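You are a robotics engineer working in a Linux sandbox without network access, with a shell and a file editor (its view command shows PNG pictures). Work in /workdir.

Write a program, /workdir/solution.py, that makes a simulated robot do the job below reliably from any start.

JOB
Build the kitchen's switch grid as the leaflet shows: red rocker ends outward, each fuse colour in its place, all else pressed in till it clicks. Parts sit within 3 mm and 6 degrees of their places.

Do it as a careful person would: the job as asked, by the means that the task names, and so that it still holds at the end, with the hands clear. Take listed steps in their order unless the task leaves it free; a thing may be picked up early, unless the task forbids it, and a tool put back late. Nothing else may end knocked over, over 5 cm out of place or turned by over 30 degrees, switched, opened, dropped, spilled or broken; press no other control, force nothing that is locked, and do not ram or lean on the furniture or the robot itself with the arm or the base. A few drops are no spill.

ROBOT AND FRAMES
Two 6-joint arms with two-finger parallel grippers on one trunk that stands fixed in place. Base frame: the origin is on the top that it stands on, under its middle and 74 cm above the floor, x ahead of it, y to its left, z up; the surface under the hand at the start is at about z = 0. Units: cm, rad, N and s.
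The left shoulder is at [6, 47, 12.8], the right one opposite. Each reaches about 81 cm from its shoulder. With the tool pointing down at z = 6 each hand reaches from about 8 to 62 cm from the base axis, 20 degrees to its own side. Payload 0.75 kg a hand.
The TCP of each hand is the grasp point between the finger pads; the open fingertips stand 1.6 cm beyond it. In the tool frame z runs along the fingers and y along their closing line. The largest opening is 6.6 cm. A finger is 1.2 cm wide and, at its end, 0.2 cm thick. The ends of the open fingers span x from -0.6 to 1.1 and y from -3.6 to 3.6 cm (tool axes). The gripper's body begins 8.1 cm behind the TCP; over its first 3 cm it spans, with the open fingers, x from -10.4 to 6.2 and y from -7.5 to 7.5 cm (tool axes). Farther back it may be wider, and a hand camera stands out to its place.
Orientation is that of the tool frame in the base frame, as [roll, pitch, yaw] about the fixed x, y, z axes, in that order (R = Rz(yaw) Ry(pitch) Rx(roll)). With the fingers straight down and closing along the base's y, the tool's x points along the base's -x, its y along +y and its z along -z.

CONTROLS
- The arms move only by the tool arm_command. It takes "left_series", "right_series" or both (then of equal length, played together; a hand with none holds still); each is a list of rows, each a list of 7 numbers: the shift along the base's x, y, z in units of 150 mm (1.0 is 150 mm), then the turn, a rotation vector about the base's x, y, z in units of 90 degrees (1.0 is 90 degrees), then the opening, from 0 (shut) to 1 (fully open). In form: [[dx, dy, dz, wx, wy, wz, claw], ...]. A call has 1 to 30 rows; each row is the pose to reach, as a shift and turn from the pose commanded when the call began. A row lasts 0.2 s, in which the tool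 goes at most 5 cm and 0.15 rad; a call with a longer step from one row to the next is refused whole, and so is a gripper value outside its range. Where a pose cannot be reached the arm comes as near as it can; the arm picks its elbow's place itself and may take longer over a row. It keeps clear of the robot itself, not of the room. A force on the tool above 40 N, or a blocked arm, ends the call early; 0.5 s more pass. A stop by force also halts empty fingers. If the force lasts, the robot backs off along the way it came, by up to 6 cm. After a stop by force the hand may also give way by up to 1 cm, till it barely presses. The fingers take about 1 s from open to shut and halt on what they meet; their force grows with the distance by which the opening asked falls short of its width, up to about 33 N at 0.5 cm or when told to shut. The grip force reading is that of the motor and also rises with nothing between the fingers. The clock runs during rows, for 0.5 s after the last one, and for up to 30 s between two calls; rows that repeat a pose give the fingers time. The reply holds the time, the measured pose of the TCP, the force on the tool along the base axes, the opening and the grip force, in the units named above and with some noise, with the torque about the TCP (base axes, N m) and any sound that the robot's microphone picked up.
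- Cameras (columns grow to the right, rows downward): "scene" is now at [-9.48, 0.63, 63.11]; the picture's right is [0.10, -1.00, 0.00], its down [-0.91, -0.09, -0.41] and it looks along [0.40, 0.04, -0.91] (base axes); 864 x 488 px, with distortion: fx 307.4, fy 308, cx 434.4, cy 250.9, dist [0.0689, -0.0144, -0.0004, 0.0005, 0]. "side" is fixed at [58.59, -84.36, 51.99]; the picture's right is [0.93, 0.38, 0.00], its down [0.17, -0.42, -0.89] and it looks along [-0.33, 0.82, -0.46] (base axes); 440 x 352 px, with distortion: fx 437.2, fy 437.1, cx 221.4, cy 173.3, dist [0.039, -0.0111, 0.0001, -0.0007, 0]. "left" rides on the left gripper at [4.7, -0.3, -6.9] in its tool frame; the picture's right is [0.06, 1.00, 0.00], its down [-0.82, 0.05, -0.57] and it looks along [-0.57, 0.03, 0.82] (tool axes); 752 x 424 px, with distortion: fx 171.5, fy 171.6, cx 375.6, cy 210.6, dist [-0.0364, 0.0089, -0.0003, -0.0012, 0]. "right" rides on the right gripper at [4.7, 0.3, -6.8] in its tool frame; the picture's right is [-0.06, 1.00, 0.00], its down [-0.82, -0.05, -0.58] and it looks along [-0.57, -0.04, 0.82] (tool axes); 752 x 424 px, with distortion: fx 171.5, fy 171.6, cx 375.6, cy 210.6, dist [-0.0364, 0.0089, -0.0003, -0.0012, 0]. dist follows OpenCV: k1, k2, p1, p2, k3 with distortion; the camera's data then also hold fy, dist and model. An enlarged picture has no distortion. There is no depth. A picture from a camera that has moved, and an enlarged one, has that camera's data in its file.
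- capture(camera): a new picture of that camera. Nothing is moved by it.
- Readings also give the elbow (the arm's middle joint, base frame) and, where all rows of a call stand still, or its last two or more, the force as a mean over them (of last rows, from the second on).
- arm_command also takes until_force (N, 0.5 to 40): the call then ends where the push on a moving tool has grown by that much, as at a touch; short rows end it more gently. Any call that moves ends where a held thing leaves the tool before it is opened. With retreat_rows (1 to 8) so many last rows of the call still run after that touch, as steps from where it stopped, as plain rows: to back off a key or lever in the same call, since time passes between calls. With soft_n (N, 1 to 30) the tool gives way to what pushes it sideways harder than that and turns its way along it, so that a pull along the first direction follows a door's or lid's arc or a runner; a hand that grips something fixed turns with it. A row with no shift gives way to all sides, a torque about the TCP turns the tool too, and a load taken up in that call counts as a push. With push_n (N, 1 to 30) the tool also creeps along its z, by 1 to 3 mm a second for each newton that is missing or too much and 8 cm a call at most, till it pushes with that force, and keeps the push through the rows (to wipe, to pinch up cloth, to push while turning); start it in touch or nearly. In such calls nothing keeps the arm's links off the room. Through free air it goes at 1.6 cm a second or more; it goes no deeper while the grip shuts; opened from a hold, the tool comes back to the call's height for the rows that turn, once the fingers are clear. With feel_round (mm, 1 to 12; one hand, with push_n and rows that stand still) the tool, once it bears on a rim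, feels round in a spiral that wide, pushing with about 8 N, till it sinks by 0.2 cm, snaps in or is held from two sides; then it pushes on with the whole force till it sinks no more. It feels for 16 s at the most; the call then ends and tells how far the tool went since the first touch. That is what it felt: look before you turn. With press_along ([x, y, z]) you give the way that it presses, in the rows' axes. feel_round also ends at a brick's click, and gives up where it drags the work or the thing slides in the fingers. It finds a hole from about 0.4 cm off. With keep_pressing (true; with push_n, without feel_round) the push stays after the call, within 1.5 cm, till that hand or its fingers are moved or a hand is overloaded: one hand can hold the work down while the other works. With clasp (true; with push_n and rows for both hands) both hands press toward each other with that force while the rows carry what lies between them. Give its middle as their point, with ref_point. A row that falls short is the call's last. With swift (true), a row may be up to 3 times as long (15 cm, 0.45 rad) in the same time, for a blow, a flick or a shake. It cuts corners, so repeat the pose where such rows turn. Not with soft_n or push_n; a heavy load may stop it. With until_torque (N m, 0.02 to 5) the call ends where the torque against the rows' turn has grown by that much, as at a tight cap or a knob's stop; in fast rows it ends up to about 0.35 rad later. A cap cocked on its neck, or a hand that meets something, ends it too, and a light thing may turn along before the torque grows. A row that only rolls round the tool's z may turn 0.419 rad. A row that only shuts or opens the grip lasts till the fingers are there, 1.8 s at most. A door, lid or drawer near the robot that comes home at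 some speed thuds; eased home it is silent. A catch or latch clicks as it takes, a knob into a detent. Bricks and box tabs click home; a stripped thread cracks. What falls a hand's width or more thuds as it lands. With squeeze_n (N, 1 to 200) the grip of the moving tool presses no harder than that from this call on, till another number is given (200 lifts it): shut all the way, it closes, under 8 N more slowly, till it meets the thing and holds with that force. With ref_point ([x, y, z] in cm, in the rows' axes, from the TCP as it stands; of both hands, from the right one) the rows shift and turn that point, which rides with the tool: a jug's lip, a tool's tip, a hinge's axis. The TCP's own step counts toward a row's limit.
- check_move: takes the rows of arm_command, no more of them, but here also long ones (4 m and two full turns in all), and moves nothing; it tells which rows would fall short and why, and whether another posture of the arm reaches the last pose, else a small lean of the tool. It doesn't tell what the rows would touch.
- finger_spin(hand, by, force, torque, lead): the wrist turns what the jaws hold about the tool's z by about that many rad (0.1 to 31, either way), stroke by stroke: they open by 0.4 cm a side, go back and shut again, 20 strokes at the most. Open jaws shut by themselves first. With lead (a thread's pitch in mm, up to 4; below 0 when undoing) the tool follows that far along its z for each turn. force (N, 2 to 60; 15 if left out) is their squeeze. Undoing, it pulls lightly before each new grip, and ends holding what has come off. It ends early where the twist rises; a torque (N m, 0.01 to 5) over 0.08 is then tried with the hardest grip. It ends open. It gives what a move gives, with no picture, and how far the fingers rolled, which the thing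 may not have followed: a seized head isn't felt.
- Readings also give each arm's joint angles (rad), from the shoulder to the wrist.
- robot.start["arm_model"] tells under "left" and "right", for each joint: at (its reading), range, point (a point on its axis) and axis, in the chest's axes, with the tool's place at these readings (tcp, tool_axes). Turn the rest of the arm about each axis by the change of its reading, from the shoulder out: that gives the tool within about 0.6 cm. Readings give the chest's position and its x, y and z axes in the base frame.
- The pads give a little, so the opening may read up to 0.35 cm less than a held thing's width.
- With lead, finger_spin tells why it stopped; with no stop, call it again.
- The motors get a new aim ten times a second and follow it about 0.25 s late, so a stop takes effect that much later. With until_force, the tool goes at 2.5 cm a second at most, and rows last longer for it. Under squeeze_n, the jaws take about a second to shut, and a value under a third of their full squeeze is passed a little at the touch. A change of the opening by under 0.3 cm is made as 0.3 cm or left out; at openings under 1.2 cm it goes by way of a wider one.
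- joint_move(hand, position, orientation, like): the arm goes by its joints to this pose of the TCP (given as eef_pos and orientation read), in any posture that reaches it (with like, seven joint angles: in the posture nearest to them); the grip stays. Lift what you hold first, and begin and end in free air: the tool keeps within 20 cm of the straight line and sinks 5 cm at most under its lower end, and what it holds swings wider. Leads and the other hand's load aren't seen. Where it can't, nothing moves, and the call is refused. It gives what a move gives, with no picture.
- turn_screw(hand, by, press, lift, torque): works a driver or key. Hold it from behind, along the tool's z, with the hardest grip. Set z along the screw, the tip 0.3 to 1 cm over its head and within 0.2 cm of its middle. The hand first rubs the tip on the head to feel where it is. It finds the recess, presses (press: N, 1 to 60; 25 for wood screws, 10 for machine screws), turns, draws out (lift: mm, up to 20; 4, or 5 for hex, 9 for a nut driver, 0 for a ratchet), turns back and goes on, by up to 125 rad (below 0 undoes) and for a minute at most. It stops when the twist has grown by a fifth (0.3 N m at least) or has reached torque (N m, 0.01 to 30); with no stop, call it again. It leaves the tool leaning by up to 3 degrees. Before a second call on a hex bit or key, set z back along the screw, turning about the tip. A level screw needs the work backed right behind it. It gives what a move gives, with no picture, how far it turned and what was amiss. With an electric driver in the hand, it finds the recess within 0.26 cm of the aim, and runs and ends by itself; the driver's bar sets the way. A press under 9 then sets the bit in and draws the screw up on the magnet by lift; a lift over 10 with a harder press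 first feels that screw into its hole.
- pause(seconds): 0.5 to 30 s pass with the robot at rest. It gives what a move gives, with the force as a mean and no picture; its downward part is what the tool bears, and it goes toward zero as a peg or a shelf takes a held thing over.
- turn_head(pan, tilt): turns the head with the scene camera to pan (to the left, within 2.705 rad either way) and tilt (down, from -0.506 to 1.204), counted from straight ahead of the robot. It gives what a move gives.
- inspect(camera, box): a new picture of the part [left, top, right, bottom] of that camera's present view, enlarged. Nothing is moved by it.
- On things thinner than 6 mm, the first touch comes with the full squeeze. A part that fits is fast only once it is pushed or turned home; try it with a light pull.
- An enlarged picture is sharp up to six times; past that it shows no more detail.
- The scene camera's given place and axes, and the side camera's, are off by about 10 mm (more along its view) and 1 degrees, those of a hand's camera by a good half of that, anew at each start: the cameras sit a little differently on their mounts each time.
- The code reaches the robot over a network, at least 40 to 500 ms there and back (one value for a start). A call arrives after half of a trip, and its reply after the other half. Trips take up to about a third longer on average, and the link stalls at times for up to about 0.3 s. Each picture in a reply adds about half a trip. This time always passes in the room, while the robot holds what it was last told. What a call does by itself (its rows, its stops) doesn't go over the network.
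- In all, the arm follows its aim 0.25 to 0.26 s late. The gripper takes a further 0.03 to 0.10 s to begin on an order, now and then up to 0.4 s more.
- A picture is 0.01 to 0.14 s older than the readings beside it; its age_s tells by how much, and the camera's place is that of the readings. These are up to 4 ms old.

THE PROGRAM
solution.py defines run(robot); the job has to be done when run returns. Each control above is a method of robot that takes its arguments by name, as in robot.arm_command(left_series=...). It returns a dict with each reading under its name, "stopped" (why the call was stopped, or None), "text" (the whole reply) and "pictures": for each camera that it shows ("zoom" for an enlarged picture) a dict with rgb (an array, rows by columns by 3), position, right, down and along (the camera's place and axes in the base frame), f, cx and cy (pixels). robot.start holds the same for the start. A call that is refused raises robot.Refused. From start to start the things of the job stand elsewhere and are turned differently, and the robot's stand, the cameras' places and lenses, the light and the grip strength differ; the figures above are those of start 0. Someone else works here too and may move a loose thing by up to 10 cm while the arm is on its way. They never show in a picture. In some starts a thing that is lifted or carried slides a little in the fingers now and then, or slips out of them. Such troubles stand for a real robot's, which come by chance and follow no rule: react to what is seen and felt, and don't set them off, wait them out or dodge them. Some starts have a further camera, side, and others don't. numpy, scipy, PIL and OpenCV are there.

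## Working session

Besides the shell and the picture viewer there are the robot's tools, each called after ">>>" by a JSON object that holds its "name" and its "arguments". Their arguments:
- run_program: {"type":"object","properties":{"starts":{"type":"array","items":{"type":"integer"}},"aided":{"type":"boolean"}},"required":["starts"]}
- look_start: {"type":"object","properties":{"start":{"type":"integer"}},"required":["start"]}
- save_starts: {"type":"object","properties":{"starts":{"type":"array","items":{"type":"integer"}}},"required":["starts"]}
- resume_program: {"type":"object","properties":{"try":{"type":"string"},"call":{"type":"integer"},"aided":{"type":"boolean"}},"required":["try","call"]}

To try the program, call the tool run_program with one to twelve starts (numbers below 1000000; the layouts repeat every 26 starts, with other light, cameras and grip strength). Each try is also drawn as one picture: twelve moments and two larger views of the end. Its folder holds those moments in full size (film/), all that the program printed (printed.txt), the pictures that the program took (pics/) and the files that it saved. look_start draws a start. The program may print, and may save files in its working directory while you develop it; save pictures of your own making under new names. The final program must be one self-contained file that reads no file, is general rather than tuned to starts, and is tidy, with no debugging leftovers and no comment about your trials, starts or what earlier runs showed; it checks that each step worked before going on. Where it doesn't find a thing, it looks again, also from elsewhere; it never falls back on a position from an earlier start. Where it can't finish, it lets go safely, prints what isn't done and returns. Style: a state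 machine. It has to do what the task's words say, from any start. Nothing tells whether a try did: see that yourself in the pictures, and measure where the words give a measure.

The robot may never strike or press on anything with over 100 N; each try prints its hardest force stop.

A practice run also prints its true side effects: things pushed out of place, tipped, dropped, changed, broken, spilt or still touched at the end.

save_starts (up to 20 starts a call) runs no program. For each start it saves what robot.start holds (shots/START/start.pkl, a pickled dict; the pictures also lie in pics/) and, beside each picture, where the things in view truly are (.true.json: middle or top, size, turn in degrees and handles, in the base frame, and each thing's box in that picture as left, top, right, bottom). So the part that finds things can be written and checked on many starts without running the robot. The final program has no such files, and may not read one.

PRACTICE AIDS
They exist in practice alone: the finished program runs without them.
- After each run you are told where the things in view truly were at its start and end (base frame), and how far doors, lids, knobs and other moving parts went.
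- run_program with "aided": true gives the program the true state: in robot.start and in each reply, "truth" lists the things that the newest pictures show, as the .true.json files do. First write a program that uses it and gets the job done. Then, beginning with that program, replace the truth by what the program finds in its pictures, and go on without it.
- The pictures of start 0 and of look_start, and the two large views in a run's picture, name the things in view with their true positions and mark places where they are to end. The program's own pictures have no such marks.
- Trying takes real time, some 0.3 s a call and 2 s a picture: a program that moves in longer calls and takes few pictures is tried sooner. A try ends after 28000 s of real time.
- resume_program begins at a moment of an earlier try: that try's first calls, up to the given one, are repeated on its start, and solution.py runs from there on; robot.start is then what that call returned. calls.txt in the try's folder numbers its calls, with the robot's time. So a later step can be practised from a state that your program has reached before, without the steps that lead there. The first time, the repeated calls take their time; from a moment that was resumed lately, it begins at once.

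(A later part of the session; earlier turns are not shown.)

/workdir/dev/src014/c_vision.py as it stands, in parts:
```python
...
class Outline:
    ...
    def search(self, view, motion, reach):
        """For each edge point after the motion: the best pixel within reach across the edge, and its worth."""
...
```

```bash
cd /workdir; for a in "58 148 154" "58 164 170" "60 419 426" "54 636 649" "64 358 371"; do set -- $a; python dev/tr.py 014_start$1 $2 $3 | grep -v 'inspect$' | cut -c1-170;  sed -n "/^\[$2 /,/^\[$3 /p" runs/014_start$1/printed.txt | grep -v -e orient -e TEXT -e '^\[' -e variants | cut -c1-200; echo; done
```

```text
148 choose/approach l n5 [24.38, 12.1, 6.19] slant 22 F[1, -1, 2] w4.59 g0  
150 grasp l n2 [24.2, 12.18, 4.97] slant 23 F[-1, 2, 1] w4.59 g0  
151  l n1 [23.88, 12.95, 3.13] slant 23 F[0, -1, 1] w4.59 g0    | module [22.7, 15.0, 2.4] y125 t86
152  l n2 [23.89, 12.95, 3.07] slant 23 F[1, -4, 7] w3.89 g33    | module [22.8, 15.2, 2.4] y126 t86
153  l n2 [24.56, 11.98, 5.45] slant 23 F[-1, 2, 0] w4.51 g0  
154 choose/approach l n12 [35.97, 11.39, 4.32] slant 8 F[0, 0, 2] w5.80 g0  
  PLAN left switch [22.4 16.4  2.4] tilt 86 w3.4 slant -23 -> 63 spot [17.  14.   2.4] cost 4.5
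    examine switch q1.41 sup0.63 spill0.03 tilt 87 False rest 0.15 [ 0.4 -0.5 -1.1  0.6  1.4  0.4]
    landed [-0.1  0.6  1.   0.2  0.1 -0.2] [ 0.3 -1.4  1.2]
    width 3.89 of 3.40 [-0.4  0.7  1.5  0.1  0.1 -0.1]

164 choose/approach l n10 [34.12, 43.65, 2.95] slant 52 F[0, -1, 3] w4.37 g0  
166 grasp l n2 [35.35, 42.56, 2.77] slant 48 F[0, 0, -3] w4.37 g0  
167  l n1 [36.1, 41.3, 1.62] slant 48 F[0, 2, 2] w4.37 g0    | module [37.8, 39.7, 1.2] y-56 t86
168  l n2 [36.1, 41.3, 1.55] slant 48 F[-2, -1, 2] w3.92 g34    | module [37.7, 39.6, 1.2] y-56 t87
169  l n2 [35.19, 43.16, 2.97] slant 48 F[4, 1, -3] w4.31 g0    | module [37.7, 39.6, 1.2] y-55 t86
170 choose/approach l n11 [36.1, 42.46, 6.41] slant 35 F[0, 1, -2] w5.80 g0  
  PLAN left switch [37.  41.5  1.3] tilt 90 w3.4 slant 55 -> -35 seat [31.5  2.   6.3] cost 3.0
    examine switch q1.14 sup0.41 spill0.16 tilt 86 True rest 0.05 [ 5.7 -2.9  0.1  3.4  2.   1.6]
  PLAN left switch [37.6 41.2  1.2] tilt 86 w3.4 slant 51 -> -35 seat [31.5  2.   6.3] cost 2.5
    landed [ 2.1 -0.1  1.9  0.2  0.3 -0.3] [0.2 1.5 1.5]
    width 3.92 of 3.40 [ 2.6 -0.1  2.3  0.1  0.3 -0.4]

419 choose/approach l n12 [20.45, 25.21, 13.03] slant 6 F[-1, 0, -3] w4.37 g0  
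420  l n4 [20.65, 24.63, 8.26] slant 2 F[0, -1, 2] w4.37 g0  
422 grasp l n2 [20.61, 24.89, 7.25] slant 2 F[0, -1, 2] w4.37 g0  
423  l n1 [20.68, 24.59, 5.41] slant 2 F[0, -1, 6] w4.41 g0    | module [20.8, 24.6, 3.3] y-159 t6
424  l n2 [20.73, 24.55, 5.42] slant 2 F[-1, -2, 10] w3.94 g33    | module [20.9, 24.6, 3.3] y-159 t4
425  l n2 [20.7, 24.82, 7.65] slant 2 F[0, 1, -2] w4.33 g0    | module [20.7, 24.9, 3.2] y-159 t0
426 choose/approach l n11 [21.35, 24.95, 9.29] slant 2 F[-1, 2, 0] w4.33 g0  
  PLAN left switch [21.  24.   3.2] tilt 0 w3.4 slant 0 -> 0 seat [30.6  7.6  6.3] cost 0.1
    examine switch q1.21 sup0.41 spill0.02 tilt 0 True rest 0.02 [0.6 0.2 0.  0.  0.1 0.2]
    landed [-0.9 -0.9  2.6  0.4 -0.1 -0. ] [ 0.1 -0.9  5.5]
    width 3.94 of 3.40 [-0.5 -0.2  2.5  0.  -0.1  0.2]

636  l n1 [26.13, 6.66, 8.27] slant 35 F[1, -9, 1] w5.77 g0  
637  l n2 [26.14, 6.82, 8.34] slant 35 F[1, -5, -1] w4.48 g33    | module [26.1, 6.4, 7.8] y-123 t96
638 set_down l n14 [27.92, 20.83, 7.12] slant 65 F[1, 0, 2] w4.48 g33    | module [26.5, 19.4, 5.3] y-179 t2
640  l n1 [27.95, 20.75, 5.46] slant 65 F[0, -1, 3] w4.48 g33    | module [26.5, 19.4, 3.6] y-180 t2
641  l n1 [28.03, 20.53, 5.11] slant 66 F[-1, 4, 8] w4.48 g33    | module [26.6, 19.2, 3.2] y-180 t2
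642  l n4 [27.25, 20.47, 7.42] slant 65 F[1, -1, -3] w5.98 g0    | module [26.7, 19.1, 3.2] y-180 t0
643 choose/approach l n8 [27.07, 20.17, 8.3] slant 3 F[1, 0, 2] w4.38 g0  
645 grasp l n2 [27.08, 20.22, 7.22] slant 4 F[-2, 2, 0] w4.38 g0  
646  l n1 [27.14, 20.13, 5.56] slant 4 F[-1, -2, 8] w4.38 g0    | module [26.7, 19.0, 3.2] y-180 t3
647  l n2 [27.16, 20.09, 5.58] slant 3 F[0, 1, 8] w3.92 g33    | module [26.7, 18.9, 3.3] y-180 t3
648  l n2 [27.06, 20.28, 7.88] slant 4 F[0, -1, -2] w4.30 g0    | module [26.6, 19.1, 3.2] y180 t0
649 choose/approach l n11 [26.41, 20.24, 9.31] slant 3 F[3, -3, 0] w4.30 g0  

358 replan/line_up r n4 [26.54, -4.17, 12.04] slant 26 F[5, 6, 6] w3.28 g33    | module [26.0, -4.4, 9.6] y175 t26
360 replan/line_up/replan/set_down r n10 [10.56, -23.49, 7.17] slant 3 F[1, 1, 2] w3.28 g33    | module [10.8, -24.1, 4.6] y81 t3
362  r n1 [10.73, -23.37, 4.95] slant 1 F[1, -1, 3] w3.28 g32    | module [11.0, -24.1, 2.4] y81 t0
363  r n1 [10.67, -23.49, 4.49] slant 0 F[0, 0, 14] w3.28 g33  
364  r n4 [10.6, -23.74, 7.38] slant 0 F[-1, -1, -2] w4.48 g0    | module [10.6, -24.3, 2.0] y82 t0
365 choose/approach r n2 [10.49, -23.59, 7.2] slant 1 F[1, 4, 0] w4.48 g0  
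367 grasp r n2 [10.2, -23.76, 6.38] slant 1 F[1, 0, 2] w4.48 g0  
368  r n1 [10.21, -23.69, 4.45] slant 1 F[1, 0, 2] w4.48 g0  
369  r n2 [10.22, -23.65, 4.4] slant 1 F[0, 0, 6] w3.89 g33    | module [10.8, -24.3, 2.0] y81 t2
370  r n2 [10.12, -23.82, 7.06] slant 0 F[0, 0, -3] w4.31 g0    | module [11.1, -24.6, 2.0] y81 t0
371 choose/approach r n4 [10.29, -22.84, 7.07] slant 12 F[1, 0, 0] w4.31 g0  
  PLAN right switch [ 11.  -23.7   2. ] tilt 0 w3.4 slant 26 -> 26 seat [27.2 -4.5  6.3] cost 0.2
    hold sup 0.39 n 236 q0.60 [ -3.4  -0.1   2.    0.8 -23.7   0.5]
  PLAN right switch [ 11.  -23.7   2. ] tilt 0 w3.4 slant 2 -> 2 seat [27.2 -4.5  6.3] cost 0.1
  PLAN right switch [ 11.  -23.7   2. ] tilt 0 w3.4 slant 2 -> 2 spot [ 11.  -24.    2.4] cost 2.1
    hold sup 0.43 n 240 q1.13 [ 0.9  0.3 -2.5 -0.2 -2.2  0.3]
    down [-1.3 -0.8 -1.3 -0.3  0.2 -0.2] [ 0.   0.2 14.4]
  PLAN right switch [ 10.9 -24.1   2. ] tilt 0 w3.4 slant 0 -> 0 seat [27.2 -4.5  6.3] cost 0.1
    examine switch q1.33 sup0.53 spill0.04 tilt 0 True rest 0.00 [-3.5 -0.9  0.1  0.2 -0.   1. ]
  PLAN right switch [ 10.5 -24.2   2. ] tilt 0 w3.4 slant 0 -> 0 seat [27.2 -4.5  6.3] cost 0.1
    landed [ 1.2  0.7  1.2 -0.2  0.4  0.1] [1.3 0.  2. ]
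    width 3.89 of 3.40 [ 0.7  0.7  1.7 -0.2  0.2  0. ]
```

```bash
cd /workdir; python - <<'E'
import re,glob,numpy as np
np.set_printoptions(precision=2,suppress=True)
L=[];W=[];O=[]
for f in glob.glob('runs/014_*/printed.txt'):
    first=None
    for l in open(f):
        v=lambda: np.array(re.search(r'\[([^\]]*)\]',l)[1].split(),float)
        if l.startswith('  PLAN'): sl=float(re.search(r'slant (\S+)',l)[1])
        if l.startswith('    landed'): first=v(); again=0
        if l.startswith('    again'): again+=1
        if l.startswith('    width') and abs(first[2])<6: L.append([*first[:3],*v()[:3],again,sl])
L=np.array(L); print(len(L))
for name,m in (('all',L[:,0]<1e9),('no again',L[:,6]==0),('again',L[:,6]>0),('vertical',abs(L[:,7])<15),('slant',abs(L[:,7])>=15)):
    print(name,m.sum(),L[m].mean(0),L[m].std(0))
print(np.percentile(L[:,5],[2,10,50,90,98]))
E
python dev/tr.py 014_start58 54 96 | grep -v 'inspect$' | cut -c1-170 | head -30;  sed -n "/^\[54 /,/^\[95 /p" runs/014_start58/printed.txt | grep -v -e '^\[' -e variants | cut -c1-200
```

```text
141
all 141 [ 0.28 -0.02  0.66  0.49 -0.01  1.57  0.28  2.04] [ 1.41  1.05  1.58  1.02  0.98  1.11  0.61 19.76]
no again 113 [ 0.32 -0.    0.86  0.46  0.01  1.77  0.    3.6 ] [ 0.9   0.94  1.07  0.97  0.99  0.95  0.   18.77]
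again 28 [ 0.14 -0.12 -0.15  0.6  -0.1   0.75  1.43 -4.25] [ 2.6   1.4   2.69  1.17  0.96  1.3   0.49 22.26]
vertical 105 [ 0.43  0.07  0.84  0.47 -0.07  1.65  0.2   0.78] [1.09 0.92 1.5  0.96 0.94 1.06 0.51 4.49]
slant 36 [-0.16 -0.3   0.12  0.54  0.14  1.32  0.53  5.72] [ 2.02  1.31  1.71  1.16  1.09  1.2   0.8  38.12]
[-0.54  0.    1.7   2.8   3.72]
54 choose/approach l n8 [40.67, 33.96, 8.28] slant 19 F[0, -2, 2] w3.75 g0  
56 grasp l n2 [40.2, 35.6, 5.22] slant 14 F[0, -1, 0] w3.75 g0  
57  l n1 [40.62, 35.29, 3.4] slant 14 F[1, 0, 1] w3.75 g0  
58  l n1 [40.8, 35.1, 3.57] slant 14 F[1, 0, -2] w3.75 g0  
59  l n1 [40.69, 35.07, 3.71] slant 15 F[4, -2, -2] w3.75 g0  
60  l n2 [40.69, 35.24, 3.72] slant 15 F[4, -1, 0] w2.44 g33  
61 line_up l n8 [35.66, -6.21, 9.32] slant 14 F[-5, 9, -1] w2.44 g32    | grommet [35.9, -5.8, 7.9] y138 t0
63  l n2 [36.95, -5.05, 4.4] slant 14 F[0, 0, 1] w2.44 g33    | grommet [37.2, -4.7, 3.0] y139 t0
64  inspect  | grommet [37.2, -4.7, 2.9] y139 t0
65  l n1 [36.84, -5.05, 4.15] slant 15 F[7, -8, 1] w2.44 g33    | grommet [37.1, -4.7, 2.8] y139 t0
67 recover l n1 [36.59, -5.03, 6.93] slant 14 F[0, 0, -2] w2.44 g33    | grommet [36.8, -4.6, 5.5] y138 t0
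68  l n2 [36.63, -4.98, 6.98] slant 14 F[0, 0, -3] w2.44 g33    | grommet [36.8, -4.6, 5.6] y138 t1
69  l n9 [25.0, 43.78, 25.82] slant 2 F[3, -1, 1] w2.44 g33    | grommet [24.6, 43.7, 24.2] y-157 t14
71  inspect  | grommet [24.5, 43.7, 24.2] y-157 t14
73 replan/line_up l n10 [36.84, -6.5, 9.71] slant 14 F[-5, 9, -2] w2.44 g33    | grommet [37.1, -6.1, 8.3] y138 t0
75  l n2 [36.72, -6.2, 4.42] slant 14 F[2, -5, 0] w2.44 g33    | grommet [36.9, -5.9, 3.0] y138 t0
76  inspect  | grommet [36.9, -5.8, 3.0] y138 t0
77 recover l n1 [36.68, -6.01, 7.41] slant 14 F[2, -3, -1] w2.44 g33    | grommet [36.9, -5.6, 6.0] y138 t1
78  l n2 [36.69, -6.05, 7.46] slant 14 F[2, -4, -1] w2.44 g33    | grommet [36.9, -5.6, 6.1] y138 t1
79  l n10 [25.44, 44.19, 25.86] slant 2 F[2, -1, 2] w2.44 g33    | grommet [25.0, 44.1, 24.2] y-157 t14
83 replan/line_up l n10 [36.45, -6.39, 9.6] slant 15 F[-6, 9, -1] w2.44 g33    | grommet [36.7, -6.0, 8.2] y137 t1
85  l n2 [36.8, -6.54, 4.37] slant 15 F[0, -1, 2] w2.44 g34    | grommet [37.0, -6.2, 3.0] y137 t1
86  inspect  | grommet [37.1, -6.2, 2.9] y137 t1
87 insert l n1 [36.81, -6.5, 4.13] slant 15 F[2, -4, 8] w2.44 g33    | grommet [37.1, -6.1, 2.7] y137 t1
88  l n3 [36.86, -6.53, 4.12] slant 15 F[-4, 7, 17] w2.44 g33    | grommet [37.1, -6.2, 2.7] y138 t1
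89  l n1 [36.67, -6.24, 4.06] slant 14 F[0, 0, 0] w2.44 g33    | grommet [36.9, -5.9, 2.7] y138 t0
90  l n2 [36.81, -6.33, 3.67] slant 15 F[2, -5, 5] w2.44 g33    | grommet [37.0, -6.0, 2.3] y138 t1
91 push_home l n3 [36.83, -6.32, 3.65] slant 15 F[-3, 4, 14] w2.44 g33  
92  l n2 [36.86, -6.32, 3.63] slant 15 F[-2, 6, 22] w2.44 g33    | grommet [37.1, -6.0, 2.3] y138 t1
93  l n2 [36.82, -6.29, 3.52] slant 15 F[3, -4, 30] w2.44 g33 snap   | grommet [37.0, -6.0, 2.2] y138 t0
  PLAN left grommet [40.2 37.1  2. ] tilt 0 w2.6 slant 14 -> 14 seat [36.5 -3.3  1.9] cost 0.4
    orient left blur 8 tries 0 sup 0.51 n 259 [-0.7  0.5 -0.6  1.7  2.4 -1.5]
    examine grommet q1.37 sup0.66 spill0.10 tilt 0 False rest 0.03 [-0.1  0.4  0.2 -0.   0.  -0.9]
    landed [ 3.1  0.3  4.9  0.   0.8 -0.1] [1.1 0.4 1.4]
    again  [ 0.2 -0.6  3.8 -0.   0.3  0.1] [ 1.4 -0.1 -2.4]
    again  [ 0.6 -1.4  2.3  0.3  0.1  0. ] [ 4.1 -2.2 -1.6]
    width 2.44 of 2.60 [ 1.3  0.4  2.  -0.3  0.2  0.4]
    orient left blur 6 tries 0 sup 0.43 n 216 [-0.7 -0.2  0.1 -4.9  1.8  3.2]
    hold sup 0.62 n 72 q1.43 [-0.1  0.1  0.   0.1  0.1 -0. ]
    housing sup 0.35 n 152 [ 0.1 -0.1  0.   0.  -0.   0.1]
    over [-8.  -8.8 -3.7 -0.2  0.3 -0.3]
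    orient left blur 5 tries 2 sup 0.35 n 114 [ 2.3  0.1 -1.1 -1.1 -1.4 -2.6]
    hold sup 0.59 n 73 q1.27 [ 0.1 -0.  -0.2  0.   0.2 -0.1]
    housing sup 0.24 n 73 [ 0.2 -0.5 -0.  -0.  -0.   0. ]
    over [ 5.6  4.2 -1.3  0.5 -0.   0.9]
    orient left blur 4 tries 2 sup 0.32 n 117 [-0.8 -1.   0.5  0.5  0.9  2.6]
    hold sup 0.56 n 74 q1.23 [-0.1  0.   0.1  0.2 -0.4 -0. ]
    housing sup 0.16 n 68 [ 0.6 -1.  -0.  -0.  -0.   0. ]
line_up: the housing is not where it was
TROUBLE Trouble
  follow housing [ 0.38 -0.89  0.   -0.   -0.   -0.  ] 0.52
  follow frame [ 0.11  0.05 -0.12  0.    0.    0.  ] 0.53
  follow plate [ 0.21 -0.11 -0.23  0.   -0.    0.  ] 0.47
  PLAN left grommet [40.2 37.1  2. ] tilt 0 w2.6 slant 13 -> 14 seat [36.9 -4.3  1.9] cost 0.7
    orient left blur 5 tries 0 sup 0.52 n 214 [ 0.8  0.1  0.  -3.5  2.7  0.8]
    hold sup 0.65 n 73 q1.45 [ 0.1 -0.  -0.1 -0.2  0.5  0. ]
    housing sup 0.61 n 159 [-0.   0.   0.1 -0.  -0.  -0.1]
    over [ 0.6 -1.3  0.6  0.2  0.1  0.1]
    orient left blur 5 tries 2 sup 0.35 n 110 [ 0.3  0.7  0.  -1.5  2.6 -1. ]
    hold sup 0.46 n 73 q1.13 [ 0.3 -0.  -0.4  0.3  0.3 -0.1]
    housing sup 0.45 n 56 [ 0.   0.3 -0.   0.   0.  -0. ]
line_up: the housing is not where it was
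TROUBLE Trouble
  follow housing [ 0.    0.01  0.   -0.   -0.    0.  ] 0.51
  follow frame [ 0.1   0.05 -0.1   0.    0.    0.  ] 0.53
  follow plate [ 0.21 -0.11 -0.22  0.   -0.    0.  ] 0.47
  PLAN left grommet [40.2 37.1  2. ] tilt 0 w2.6 slant 13 -> 14 seat [36.9 -4.3  1.9] cost 0.7
    orient left blur 5 tries 0 sup 0.54 n 214 [ 0.6  0.1  0.1 -2.5  2.8  0.9]
    hold sup 0.64 n 73 q1.44 [-0.2  0.   0.4 -0.1 -0.4  0. ]
    housing sup 0.59 n 165 [-0.   0.   0.1 -0.  -0.  -0.1]
    over [-3.1 -0.3 -0.8 -0.5 -0.1 -0.1]
    orient left blur 5 tries 2 sup 0.37 n 120 [ 0.1  0.1  0.2 -1.5  2.  -1.4]
    hold sup 0.44 n 73 q1.14 [ 0.3  0.1 -0.5 -0.3  0.4  0.1]
    housing sup 0.49 n 61 [ 0.1  0.1 -0.  -0.   0.   0.1]
    over [ 0.3 -1.7 -0.4  0.5 -0.3 -0.2]
    peck 0 2.0 [ 0.6 -1.2  0.9] [ 2.1 -3.9  8.3]
    peck 0 7.0 [ 1.  -1.5  0.8] [-3.8  6.9 16.7]
    peck 1 2.0 [ 0.4  0.5 -3.7] [ 2.3 -5.1  5. ]
    push 7 [ 0.6  0.6  2.1 -0.1 -0.1  0.1] [-2.7  3.5 13.8] 2.44
    push 14 [ 0.9  0.7  1.9  0.2 -0.   0.1] [-2.1  5.6 21.5] 2.44
   TEXT heard: snap
    push 21 [0.5 1.  0.8 0.3 0.  0. ] [ 3.  -3.6 29.6] 2.44
```

```bash
cd /workdir; grep -B6 'approach: the .* is not where' runs/014_start*/printed.txt | grep -e examine -e '^runs.*\] approach' -e PLAN | sed 's#runs/014_##; s#/printed.txt##' | cut -c1-170
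```

```text
start54-[243 334s cpu70] approach
start54-  PLAN left switch [23.2  5.1  6. ] tilt 0 w3.4 slant 0 -> 0 seat [21.9  2.8  6.3] cost 0.0
start54-    examine holder q0.43 sup0.23 spill0.00 tilt 10 False rest 0.17 [ 0.3  1.3  0.3 -7.6  7.7 -0.6]
start54-[610 773s cpu164] approach
start54-  PLAN right switch [19.2  3.9  8.6] tilt 87 w2.5 slant -38 -> 49 spot [29.  22.   3.6] cost 5.3
start54-    examine switch q-0.27 sup0.19 spill0.02 tilt 86 False rest 0.02 [ -1.8   1.5  -0.3  66.3 165.5  -8.9]
start60-[183 208s cpu40] approach
start60-  PLAN left frame [35.8 28.7  2.5] tilt 0 w2.1 slant 0 -> 0 seat [29.9  4.   6.3] cost 0.3
start60-    examine frame sup0.21 [ 0.4  1.9 -0.   0.1 -0.1 -0.1]
start60-[390 465s cpu101] approach
start60-  PLAN left switch [25.  29.4  2.4] tilt 85 w4.6 slant -36 -> 49 spot [25.  32.   3.6] cost 3.8
start60-    examine holder q-1.13 sup0.00 spill0.02 tilt 85 False rest 0.02 [-0.3  0.2 -0.1  0.2  0.  -0.4]
start64-[96 149s cpu33] approach
start64-  PLAN left switch [23.2 15.7  2.4] tilt 86 w3.4 slant 51 -> -35 seat [29.9 -4.9  6.3] cost 2.8
start64-    examine switch q0.66 sup0.29 spill0.30 tilt 85 True rest 0.00 [-36.  -44.5 -12.    0.1  -0.1  -1. ]
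start64-[221 348s cpu68] approach
start64-  PLAN left switch [23.2 15.7  2.4] tilt 86 w4.6 slant -30 -> 56 spot [ 11.  -24.    2.4] cost 4.6
start64-    examine holder q-1.14 sup0.00 spill0.02 tilt 86 False rest 0.07 [ 1.   1.  -0.8 -0.2  0.3  0.5]
start64-[234 359s cpu81] approach
start64-  PLAN left switch [30.8 17.4  2.4] tilt 86 w3.4 slant 51 -> -35 seat [30.  -4.8  6.3] cost 2.8
start64-    examine switch q0.37 sup0.25 spill0.18 tilt 85 True rest 0.00 [-1.6 -4.1 -0.   0.1 -0.1  2.4]
start64-[676 1061s cpu165] approach
start64-  PLAN left red fuse [27.5  1.   6.5] tilt 0 w2.0 slant 0 -> 0 seat [27.6  1.1  7.5] cost 0.1
start64-    examine red fuse q0.92 sup0.18 spill0.00 tilt 4 False rest 2.25 [ 0.6  0.5 -0.4  0.8  4.3  0.6]
start64-[702 1102s cpu171] approach
start64-  PLAN right brown fuse [ 13.6 -19.6   0.6] tilt 86 w2.0 slant 51 -> -34 seat [24.7  1.2  7.5] cost 2.6
start64-    examine brown fuse q0.24 sup0.44 spill0.02 tilt 77 False rest 2.05 [ 5.8  5.3 -2.5 -5.4  6.5 -0.9]
start64-    examine red fuse q1.11 sup0.66 spill0.04 tilt 78 False rest 1.35 [  5.1 -26.9  -0.8  31.3 -83.   -8.1]
start64-[940 1446s cpu215] approach
start64-  PLAN left red fuse [28.2 -1.3  7.5] tilt 78 w3.7 slant 0 -> -7 spot [29.  18.   1.9] cost 12.2
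start64-    examine red fuse q0.46 sup0.10 spill0.00 tilt 85 True rest 0.00 [ -7.3  11.2  -1.6  -7.7   4.1 -96.8]
```

```bash
cd /workdir; ls; ls src dev runs 2>/dev/null; wc -l src/*
```

```text
dev
mont.py
pics
runs
shots
solution.py
src
start0
v
dev:
__pycache__
an1.py
an2.py
an3.py
an4.py
an5.py
an6.py
b0.py
b1.py
b2.py
bench
build.py
c1.py
cache
cal.pkl
dump.py
exp1.py
f0.py
f1.py
f2.py
f3.py
fitlib.py
fr.pkl
full.py
g1.py
g2.py
g3.py
gr1.py
head.txt
k1.py
k2.py
kin0.py
lib.py
lib0.py
m1.py
m2.py
m3.py
m4.py
m5.py
mock.py
mock.sh
mont.py
mv1.py
mv2.py
mv3.py
mv4.py
mv5.pkl
mv5.py
mv_011_start0.pkl
mv_011_start1.pkl
mv_011_start11.pkl
mv_011_start9.pkl
p1.py
p2.py
p3.py
p3.sh
p4.py
s1.py
s10.py
s11.py
s2.py
s3.py
s4.py
s5.py
s6.py
s7.py
s8.py
s8.sh
s9.py
sc.py
src011
src014
st1.py
sum.py
t1.py
t2.py
t3.py
tr.py

runs:
003_start0
004_start1
005_start0
006_start1
006_start2
006_start3
006_start4
006_start5
006_start6
007_start10
007_start13
007_start7
007_start8
008_start0
008_start7
009_start11
009_start9
010_start1
010_start9
011_start0
011_start1
011_start11
011_start9
012_start28
012_start29
012_start30
012_start31
012_start32
012_start33
012_start34
012_start36
012_start38
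012_start39
012_start40
012_start41
013_start42
013_start43
013_start44
013_start45
013_start46
013_start47
013_start48
013_start49
013_start50
013_start51
014_start54
014_start58
014_start60
014_start64

src:
a_geometry.py
b_things.py
c_vision.py
d_search.py
e_chain.py
f_arm.py
g_world.py
h_plan.py
i_job.py
   191 src/a_geometry.py
   142 src/b_things.py
   195 src/c_vision.py
   258 src/d_search.py
    67 src/e_chain.py
   251 src/f_arm.py
   326 src/g_world.py
   297 src/h_plan.py
   427 src/i_job.py
  2154 total
```

```bash
cd /workdir; cat src/a_geometry.py src/b_things.py
```

```text
import collections
import contextlib
import functools
import itertools

import cv2
import numpy as np
from scipy.spatial.transform import Rotation

# ---------------------------------------------------------------- poses (4 x 4, cm)

EX, EY, EZ = np.eye(3)


def unit(v):
    return v / np.maximum(np.linalg.norm(v, axis=-1, keepdims=True), 1e-12)


def rot(vector):
    return cv2.Rodrigues(np.asarray(vector, float))[0]


def rotvec(R):
    return Rotation.from_matrix(R).as_rotvec()


def pose(position=(0, 0, 0), R=None):
    T = np.eye(4)
    T[:3, 3] = position
    if R is not None:
        T[:3, :3] = R
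    return T


def turn(axis, angle):
    return pose(R=rot(axis * angle))


def inv(T):
    return pose(-T[:3, :3].T @ T[:3, 3], T[:3, :3].T)


def apply(T, points):
    return np.asarray(points) @ T[:3, :3].T + T[:3, 3]


def shifted(T, shift):
    return pose(T[:3, 3] + shift, T[:3, :3])


def nudged(T, step):
    """T shifted by step[:3] and turned about its own origin by step[3:]."""
    return pose(T[:3, 3] + step[:3], rot(step[3:]) @ T[:3, :3])


def offset(A, B):
    """The step that nudges B to A."""
    return np.r_[A[:3, 3] - B[:3, 3], rotvec(A[:3, :3] @ B[:3, :3].T)]


def gap(A, B):
    """Distance and angle between two poses."""
    step = offset(A, B)
    return np.linalg.norm(step[:3]), np.linalg.norm(step[3:])


def heading(T):
    return np.arctan2(T[1, 0] - T[0, 1], T[0, 0] + T[1, 1])


def lean(T):
    return np.arccos(np.clip(T[2, 2], -1, 1))


def level(x, y, z, yaw=0.0):
    return pose((x, y, z), rot(EZ * yaw))


def raised(T, height):
    """One pose or many, shifted up."""
    return T + np.outer((0, 0, height, 0), (0, 0, 0, 1))


def backed(T, distance):
    """One pose or many, shifted back along the own z."""
    return T @ pose((0, 0, -distance))


# ---------------------------------------------------------------- shapes

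class Solid:
    """A convex body between two counter-clockwise rings of corners."""

    def __init__(self, low, high, colour):
        n = len(low)
        self.colour = colour
        self.corners = np.vstack([low, high]).astype(float)
        self.faces = [[i, (i + 1) % n, n + (i + 1) % n, n + i] for i in range(n)]
        self.faces += [list(range(n))[::-1], list(range(n, 2 * n))]
        rings = [self.corners[face] for face in self.faces]
        self.normals = unit(np.array([np.cross(r, np.roll(r, -1, 0)).sum(0) for r in rings]))
        self.offsets = (self.corners @ self.normals.T).max(0)
        self.edges = []
        for i in range(n):
            j = (i + 1) % n
            self.edges += [(i, j, i, n), (n + i, n + j, i, n + 1), (j, n + j, i, j)]

    def moved(self, T):
        low, high = np.split(apply(T, self.corners), 2)
        return Solid(low, high, self.colour)


def prism(outline, z0, z1, colour, top=None):
    low, high = np.array(outline, float), np.array(outline if top is None else top, float)
    return Solid(np.c_[low, np.full(len(low), z0)], np.c_[high, np.full(len(high), z1)], colour)


def rectangle(x0, x1, y0, y1):
    return [(x0, y0), (x1, y0), (x1, y1), (x0, y1)]


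def centred(width, length, x=0.0, y=0.0):
    return rectangle(x - width / 2, x + width / 2, y - length / 2, y + length / 2)


def circle(diameter, x=0.0, y=0.0, n=24):
    angles = np.arange(n) * 2 * np.pi / n
    return np.c_[x + diameter / 2 * np.cos(angles), y + diameter / 2 * np.sin(angles)]


def pierced(width, y0, y1, holes, z0, z1, colour):
    """Bars that make up a slab with rows of equal windows: holes is [(xs, y, width, length)]."""
    outlines, start = [], y0
    for xs, y, wide, long in holes:
        outlines.append(rectangle(-width / 2, width / 2, start, y - long / 2))
        sides = [-width / 2] + [x + s * wide / 2 for x in xs for s in (-1, 1)] + [width / 2]
        outlines += [rectangle(a, b, y - long / 2, y + long / 2) for a, b in zip(sides[::2], sides[1::2])]
        start = y + long / 2
    outlines.append(rectangle(-width / 2, width / 2, start, y1))
    return [prism(outline, z0, z1, colour) for outline in outlines]


class Shape:
    """A union of convex solids, with sample points along its edges."""

    def __init__(self, solids, spacing=0.25):
        self.solids, self.spacing = solids, spacing
        self.corners = np.vstack([s.corners for s in solids])
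        self.normals = np.vstack([s.normals for s in solids]).astype(np.float32)
        self.offsets = np.concatenate([s.offsets for s in solids]).astype(np.float32)
        self.first_face = np.cumsum([0] + [len(s.faces) for s in solids])[:-1]
        self.colours = np.array([s.colour for s in solids])
        self.solid_of = np.repeat(np.arange(len(solids)), [len(s.faces) for s in solids])
        self.low, self.high = self.corners.min(0), self.corners.max(0)
        self.middle = (self.low + self.high) / 2
        self.radius = np.linalg.norm(self.corners - self.middle, axis=1).max()

    def depths(self, points):
        """For each solid and point: about the distance between them, negative inside."""
        return np.maximum.reduceat(self.normals @ points.T.astype(np.float32) - self.offsets[:, None], self.first_face)

    def cast(self, eye, rays):
        """Where rays from the eye meet the shape: the length (inf for a miss) and the face."""
        room = (self.offsets - self.normals @ eye.astype(np.float32))[:, None]
        rate = self.normals @ rays.T.astype(np.float32) + np.float32(1e-12)
        cross = room / rate
        enter = np.where(rate < 0, cross, -np.inf)
        first = np.maximum.reduceat(enter, self.first_face)
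        last = np.minimum.reduceat(np.where(rate < 0, np.inf, cross), self.first_face)
        first[(first > last) | (first < 0)] = np.inf
        return first.min(0), np.where(self.solid_of[:, None] == first.argmin(0), enter, -np.inf).argmax(0)

    def edges(self):
        """Points, directions and both face normals; seams within one colour are left out."""
        rows = []
        for solid in self.solids:
            for a, b, f, g in solid.edges:
                line = solid.corners[b] - solid.corners[a]
                count = int(np.linalg.norm(line) / self.spacing + 0.7)
                points = solid.corners[a] + np.outer((np.arange(count) + 0.5) / max(count, 1), line)
                rest = np.r_[unit(line), solid.normals[f], solid.normals[g], solid.colour]
                rows.append(np.c_[points, np.tile(rest, (count, 1))])
        table = np.vstack(rows)
        points, along, n1, n2 = (table[:, k:k + 3] for k in (0, 3, 6, 9))
        same = self.colours[:, None] == table[:, 12]
        keep = ~(self.depths(points + 0.01 * unit(n1 + n2)) < 0).any(0)
        for a, b in ((n1, n2), (n2, n1)):
            beyond = 0.02 * unit(a - b * (a * b).sum(1, keepdims=True)) - 0.004 * b
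            keep &= ~((self.depths(points + beyond) < 0) & same).any(0)
        return [column[keep] for column in (points, along, n1, n2)]


# ---------------------------------------------------------------- the things of the job (cm)

MAT, WOOD, WHITE, GREY, SILVER, SLATE, BLACK, RED, BROWN, GOLD, HOLE, METAL, FINGER, UNKNOWN = range(14)

COLUMNS = (-4.2, -1.4, 1.4, 4.2)     # x of the four ways in the housing's frame; the key corner is at +x, +y
ROW = 3.1                            # y of the switch row; the fuse row lies opposite
HOLES = (-3.4, 3.4)
FLOOR, FRAME_TOP, RIM = 1.9, 6.3, 6.7
BEZEL_TOP = 1.18                     # over the underside of a module's flange
BOARD_TOP = 1.2


def housing_shape():
    inside = 14.1
    solids = [prism(centred(18, 18), 0, 1.6, WOOD), prism(centred(inside, inside), 1.6, FLOOR, WHITE)]
    solids += pierced(14.6, -7.3, 7.3, [([0], 0, inside, inside)], 1.6, RIM, WHITE)
    solids += [prism(centred(1.4, 1.4, x, y), FLOOR, 5.5, WHITE) for x in (-6.35, 6.35) for y in (-6.35, 6.35)]
    solids += [prism(circle(1.96, x), FLOOR - 0.01, FLOOR + 0.005, HOLE) for x in HOLES]
    solids.append(prism([(7.05, 5.95), (7.05, 7.05), (5.95, 7.05)], 5.5, 6.3, GOLD))
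    return Shape(solids, 0.4)


def frame_shape():
    solids = pierced(13.9, -6.95, 6.95, [(COLUMNS, y, 2.3, 4.1) for y in (-ROW, ROW)], -0.8, 0, SLATE)
    solids[-1] = prism([(-6.95, 5.15), (6.95, 5.15), (6.95, 5.9), (5.9, 6.95), (-6.95, 6.95)], -0.8, 0, SLATE)
    stripe = prism([(6.6, 5.5), (6.75, 5.7), (5.7, 6.75), (5.5, 6.6)], 0, 0.01, GOLD)
    return Shape(solids + [stripe], 0.4)


def plate_shape():
    windows = [(COLUMNS, -ROW, 2.24, 2.7), (COLUMNS, ROW, 2.24, 3.52)]
    return Shape(pierced(14.8, -7.4, 7.4, windows, -0.55, 0, SILVER), 0.4)


def module_solids():
    solids = [prism(centred(1.9, 3.7), -2.4, -2.17, GREY, centred(2.2, 4.0)), prism(centred(2.2, 4.0), -2.17, 0, GREY),
              prism(centred(2.5, 4.6), 0, 0.25, WHITE)]
    for side, y in itertools.product((-1, 1), (-1.01, 1.01)):
        place = pose((1.1 * side, y, -1.725), rot(EY * side * np.pi / 2))
        solids.append(prism(circle(0.52, n=8), 0, 0.01, GOLD).moved(place))
    return solids


def switch_shape():
    rocker = pose((0, 0, 1.407), rot(EX * 0.126))
    ends = [prism(rectangle(-0.75, 0.75, a, b), -0.4, 0, colour).moved(rocker)
            for a, b, colour in ((-1.135, 0.416, WHITE), (0.416, 1.135, RED))]
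    return Shape(module_solids() + [prism(centred(2.1, 3.4), 0.25, BEZEL_TOP, WHITE)] + ends, 0.2)


def holder_shape():
    bezel = pierced(2.1, -1.275, 1.275, [([0], 0, 1.15, 1.7)], 0.25, BEZEL_TOP, WHITE)
    return Shape(module_solids() + bezel + [prism(centred(1.15, 1.7), 0.25, 0.5, HOLE)], 0.2)


def carrier_shape(colour):
    sideways = pose(R=np.array([EY, EZ, EX]).T)
    stem = [bar.moved(sideways) for bar in pierced(1.6, -2.45, 0, [([0], -1.2, 0.8, 2.15)], -0.525, 0.525, colour)]
    return Shape(stem + [prism(centred(0.65, 1.2), -2.7, -2.45, colour, centred(1.05, 1.6)),
                         prism(centred(1.4, 2.0), 0, 0.9, colour), prism(circle(0.5, n=6), -2.2, -0.2, METAL)], 0.15)


def grommet_shape():
    return Shape([prism(circle(1.5), -0.6, -0.35, BLACK, circle(1.9)), prism(circle(1.9), -0.35, 0, BLACK),
                  prism(circle(2.6), 0, 0.8, BLACK), prism(circle(2.6), 0.8, 0.9, BLACK, circle(2.4))], 0.3)


def switch_board_shape():
    return Shape([prism(centred(23, 28), 0, BOARD_TOP, WOOD)], 0.5)


def fuse_board_shape():
    rack = pierced(20, -12.6, -9.8, [((-8.1, -2.7, 2.7, 8.1), -11.2, 1.16, 1.75)], BOARD_TOP, 2.4, WOOD)
    return Shape([prism(centred(23, 28), 0, BOARD_TOP, WOOD)] + rack, 0.5)


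@functools.lru_cache(maxsize=64)
def fingers_shape(opening):
    """Two wedges in the tip frame: the tool's frame, moved to the middle between the finger ends."""
    solids = []
    for side in (-1, 1):
        root, tip = (rectangle(x0, x1, *sorted(side * (opening / 2 + y) for y in ys))
                     for x0, x1, *ys in ((-2.58, 1.57, 0.6, 2.81), (-0.5, 0.5, -0.01, 0.16)))
        solids.append(prism(root, -5.6, 0, FINGER, tip))
    return Shape(solids, 0.1)


FUSES = {'red fuse': RED, 'brown fuse': BROWN, 'black fuse': BLACK}
SHAPES = {'housing': housing_shape(), 'frame': frame_shape(), 'plate': plate_shape(), 'grommet': grommet_shape(),
          'switch board': switch_board_shape(), 'fuse board': fuse_board_shape(), 'switch': switch_shape(),
          'holder': holder_shape(), **{kind: carrier_shape(colour) for kind, colour in FUSES.items()}}
ARM_BASE = Shape([prism(circle(21), 0, 3, FINGER), prism(circle(14), 3, 20, FINGER)])
MAST = Shape([prism(circle(9, 3), 0, 9, FINGER), prism(circle(7, 1), 9, 40, FINGER)])
STAND = Shape([prism(centred(12.5, 12.5), 0, 2.1, WOOD)])    # the rails under the frame and the plate
HALF_TURN = turn(EZ, np.pi)


class Thing:
    """Something on the table: its kind, whether a close look has made that sure, and its pose."""

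    def __init__(self, kind, T, sure=False):
        self.kind, self.T, self.sure = kind, T, sure

    @property
    def shape(self):
        return SHAPES[self.kind]

    @property
    def middle(self):
        return apply(self.T, self.shape.middle)

    def __iter__(self):
        return iter((self.shape, self.T))


class Seat:
    """Where a part belongs in the housing's frame.

    depth is how far the part travels once it has entered, play how high it may stand before it is pressed home."""

    def __init__(self, kind, position, depth, play, ways=1):
        self.kind, self.depth, self.play = kind, depth, play
        self.poses = np.array([level(*position, 2 * np.pi * k / ways) for k in range(ways)])
        self.filled = False

    def nearest(self, housing, T):
        """Of the poses that the part may have in this seat, the one that is turned most like T."""
        candidates = housing @ self.poses
        return candidates[(candidates[:, :3, :3] * T[:3, :3]).sum((1, 2)).argmax()]


def leaflet():
    """The steps of the job, each a list of seats."""
    fuses = ('brown fuse', 'red fuse', 'brown fuse', 'black fuse')
    return [[Seat('grommet', (x, 0, FLOOR), 0.6, 0.3, 24) for x in HOLES],
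            [Seat('frame', (0, 0, FRAME_TOP), 1.2, 0.45)],
            [Seat('switch', (x, ROW, FRAME_TOP), 2.4, 0.9) for x in COLUMNS],
            [Seat('holder', (x, -ROW, FRAME_TOP), 2.4, 0.9, 2) for x in COLUMNS],
            [Seat(kind, (x, -ROW, FRAME_TOP + BEZEL_TOP), 2.7, 0.9, 2) for kind, x in zip(fuses, COLUMNS)],
            [Seat('plate', (0, 0, RIM + 0.55), 0.78, 0.55)]]
```

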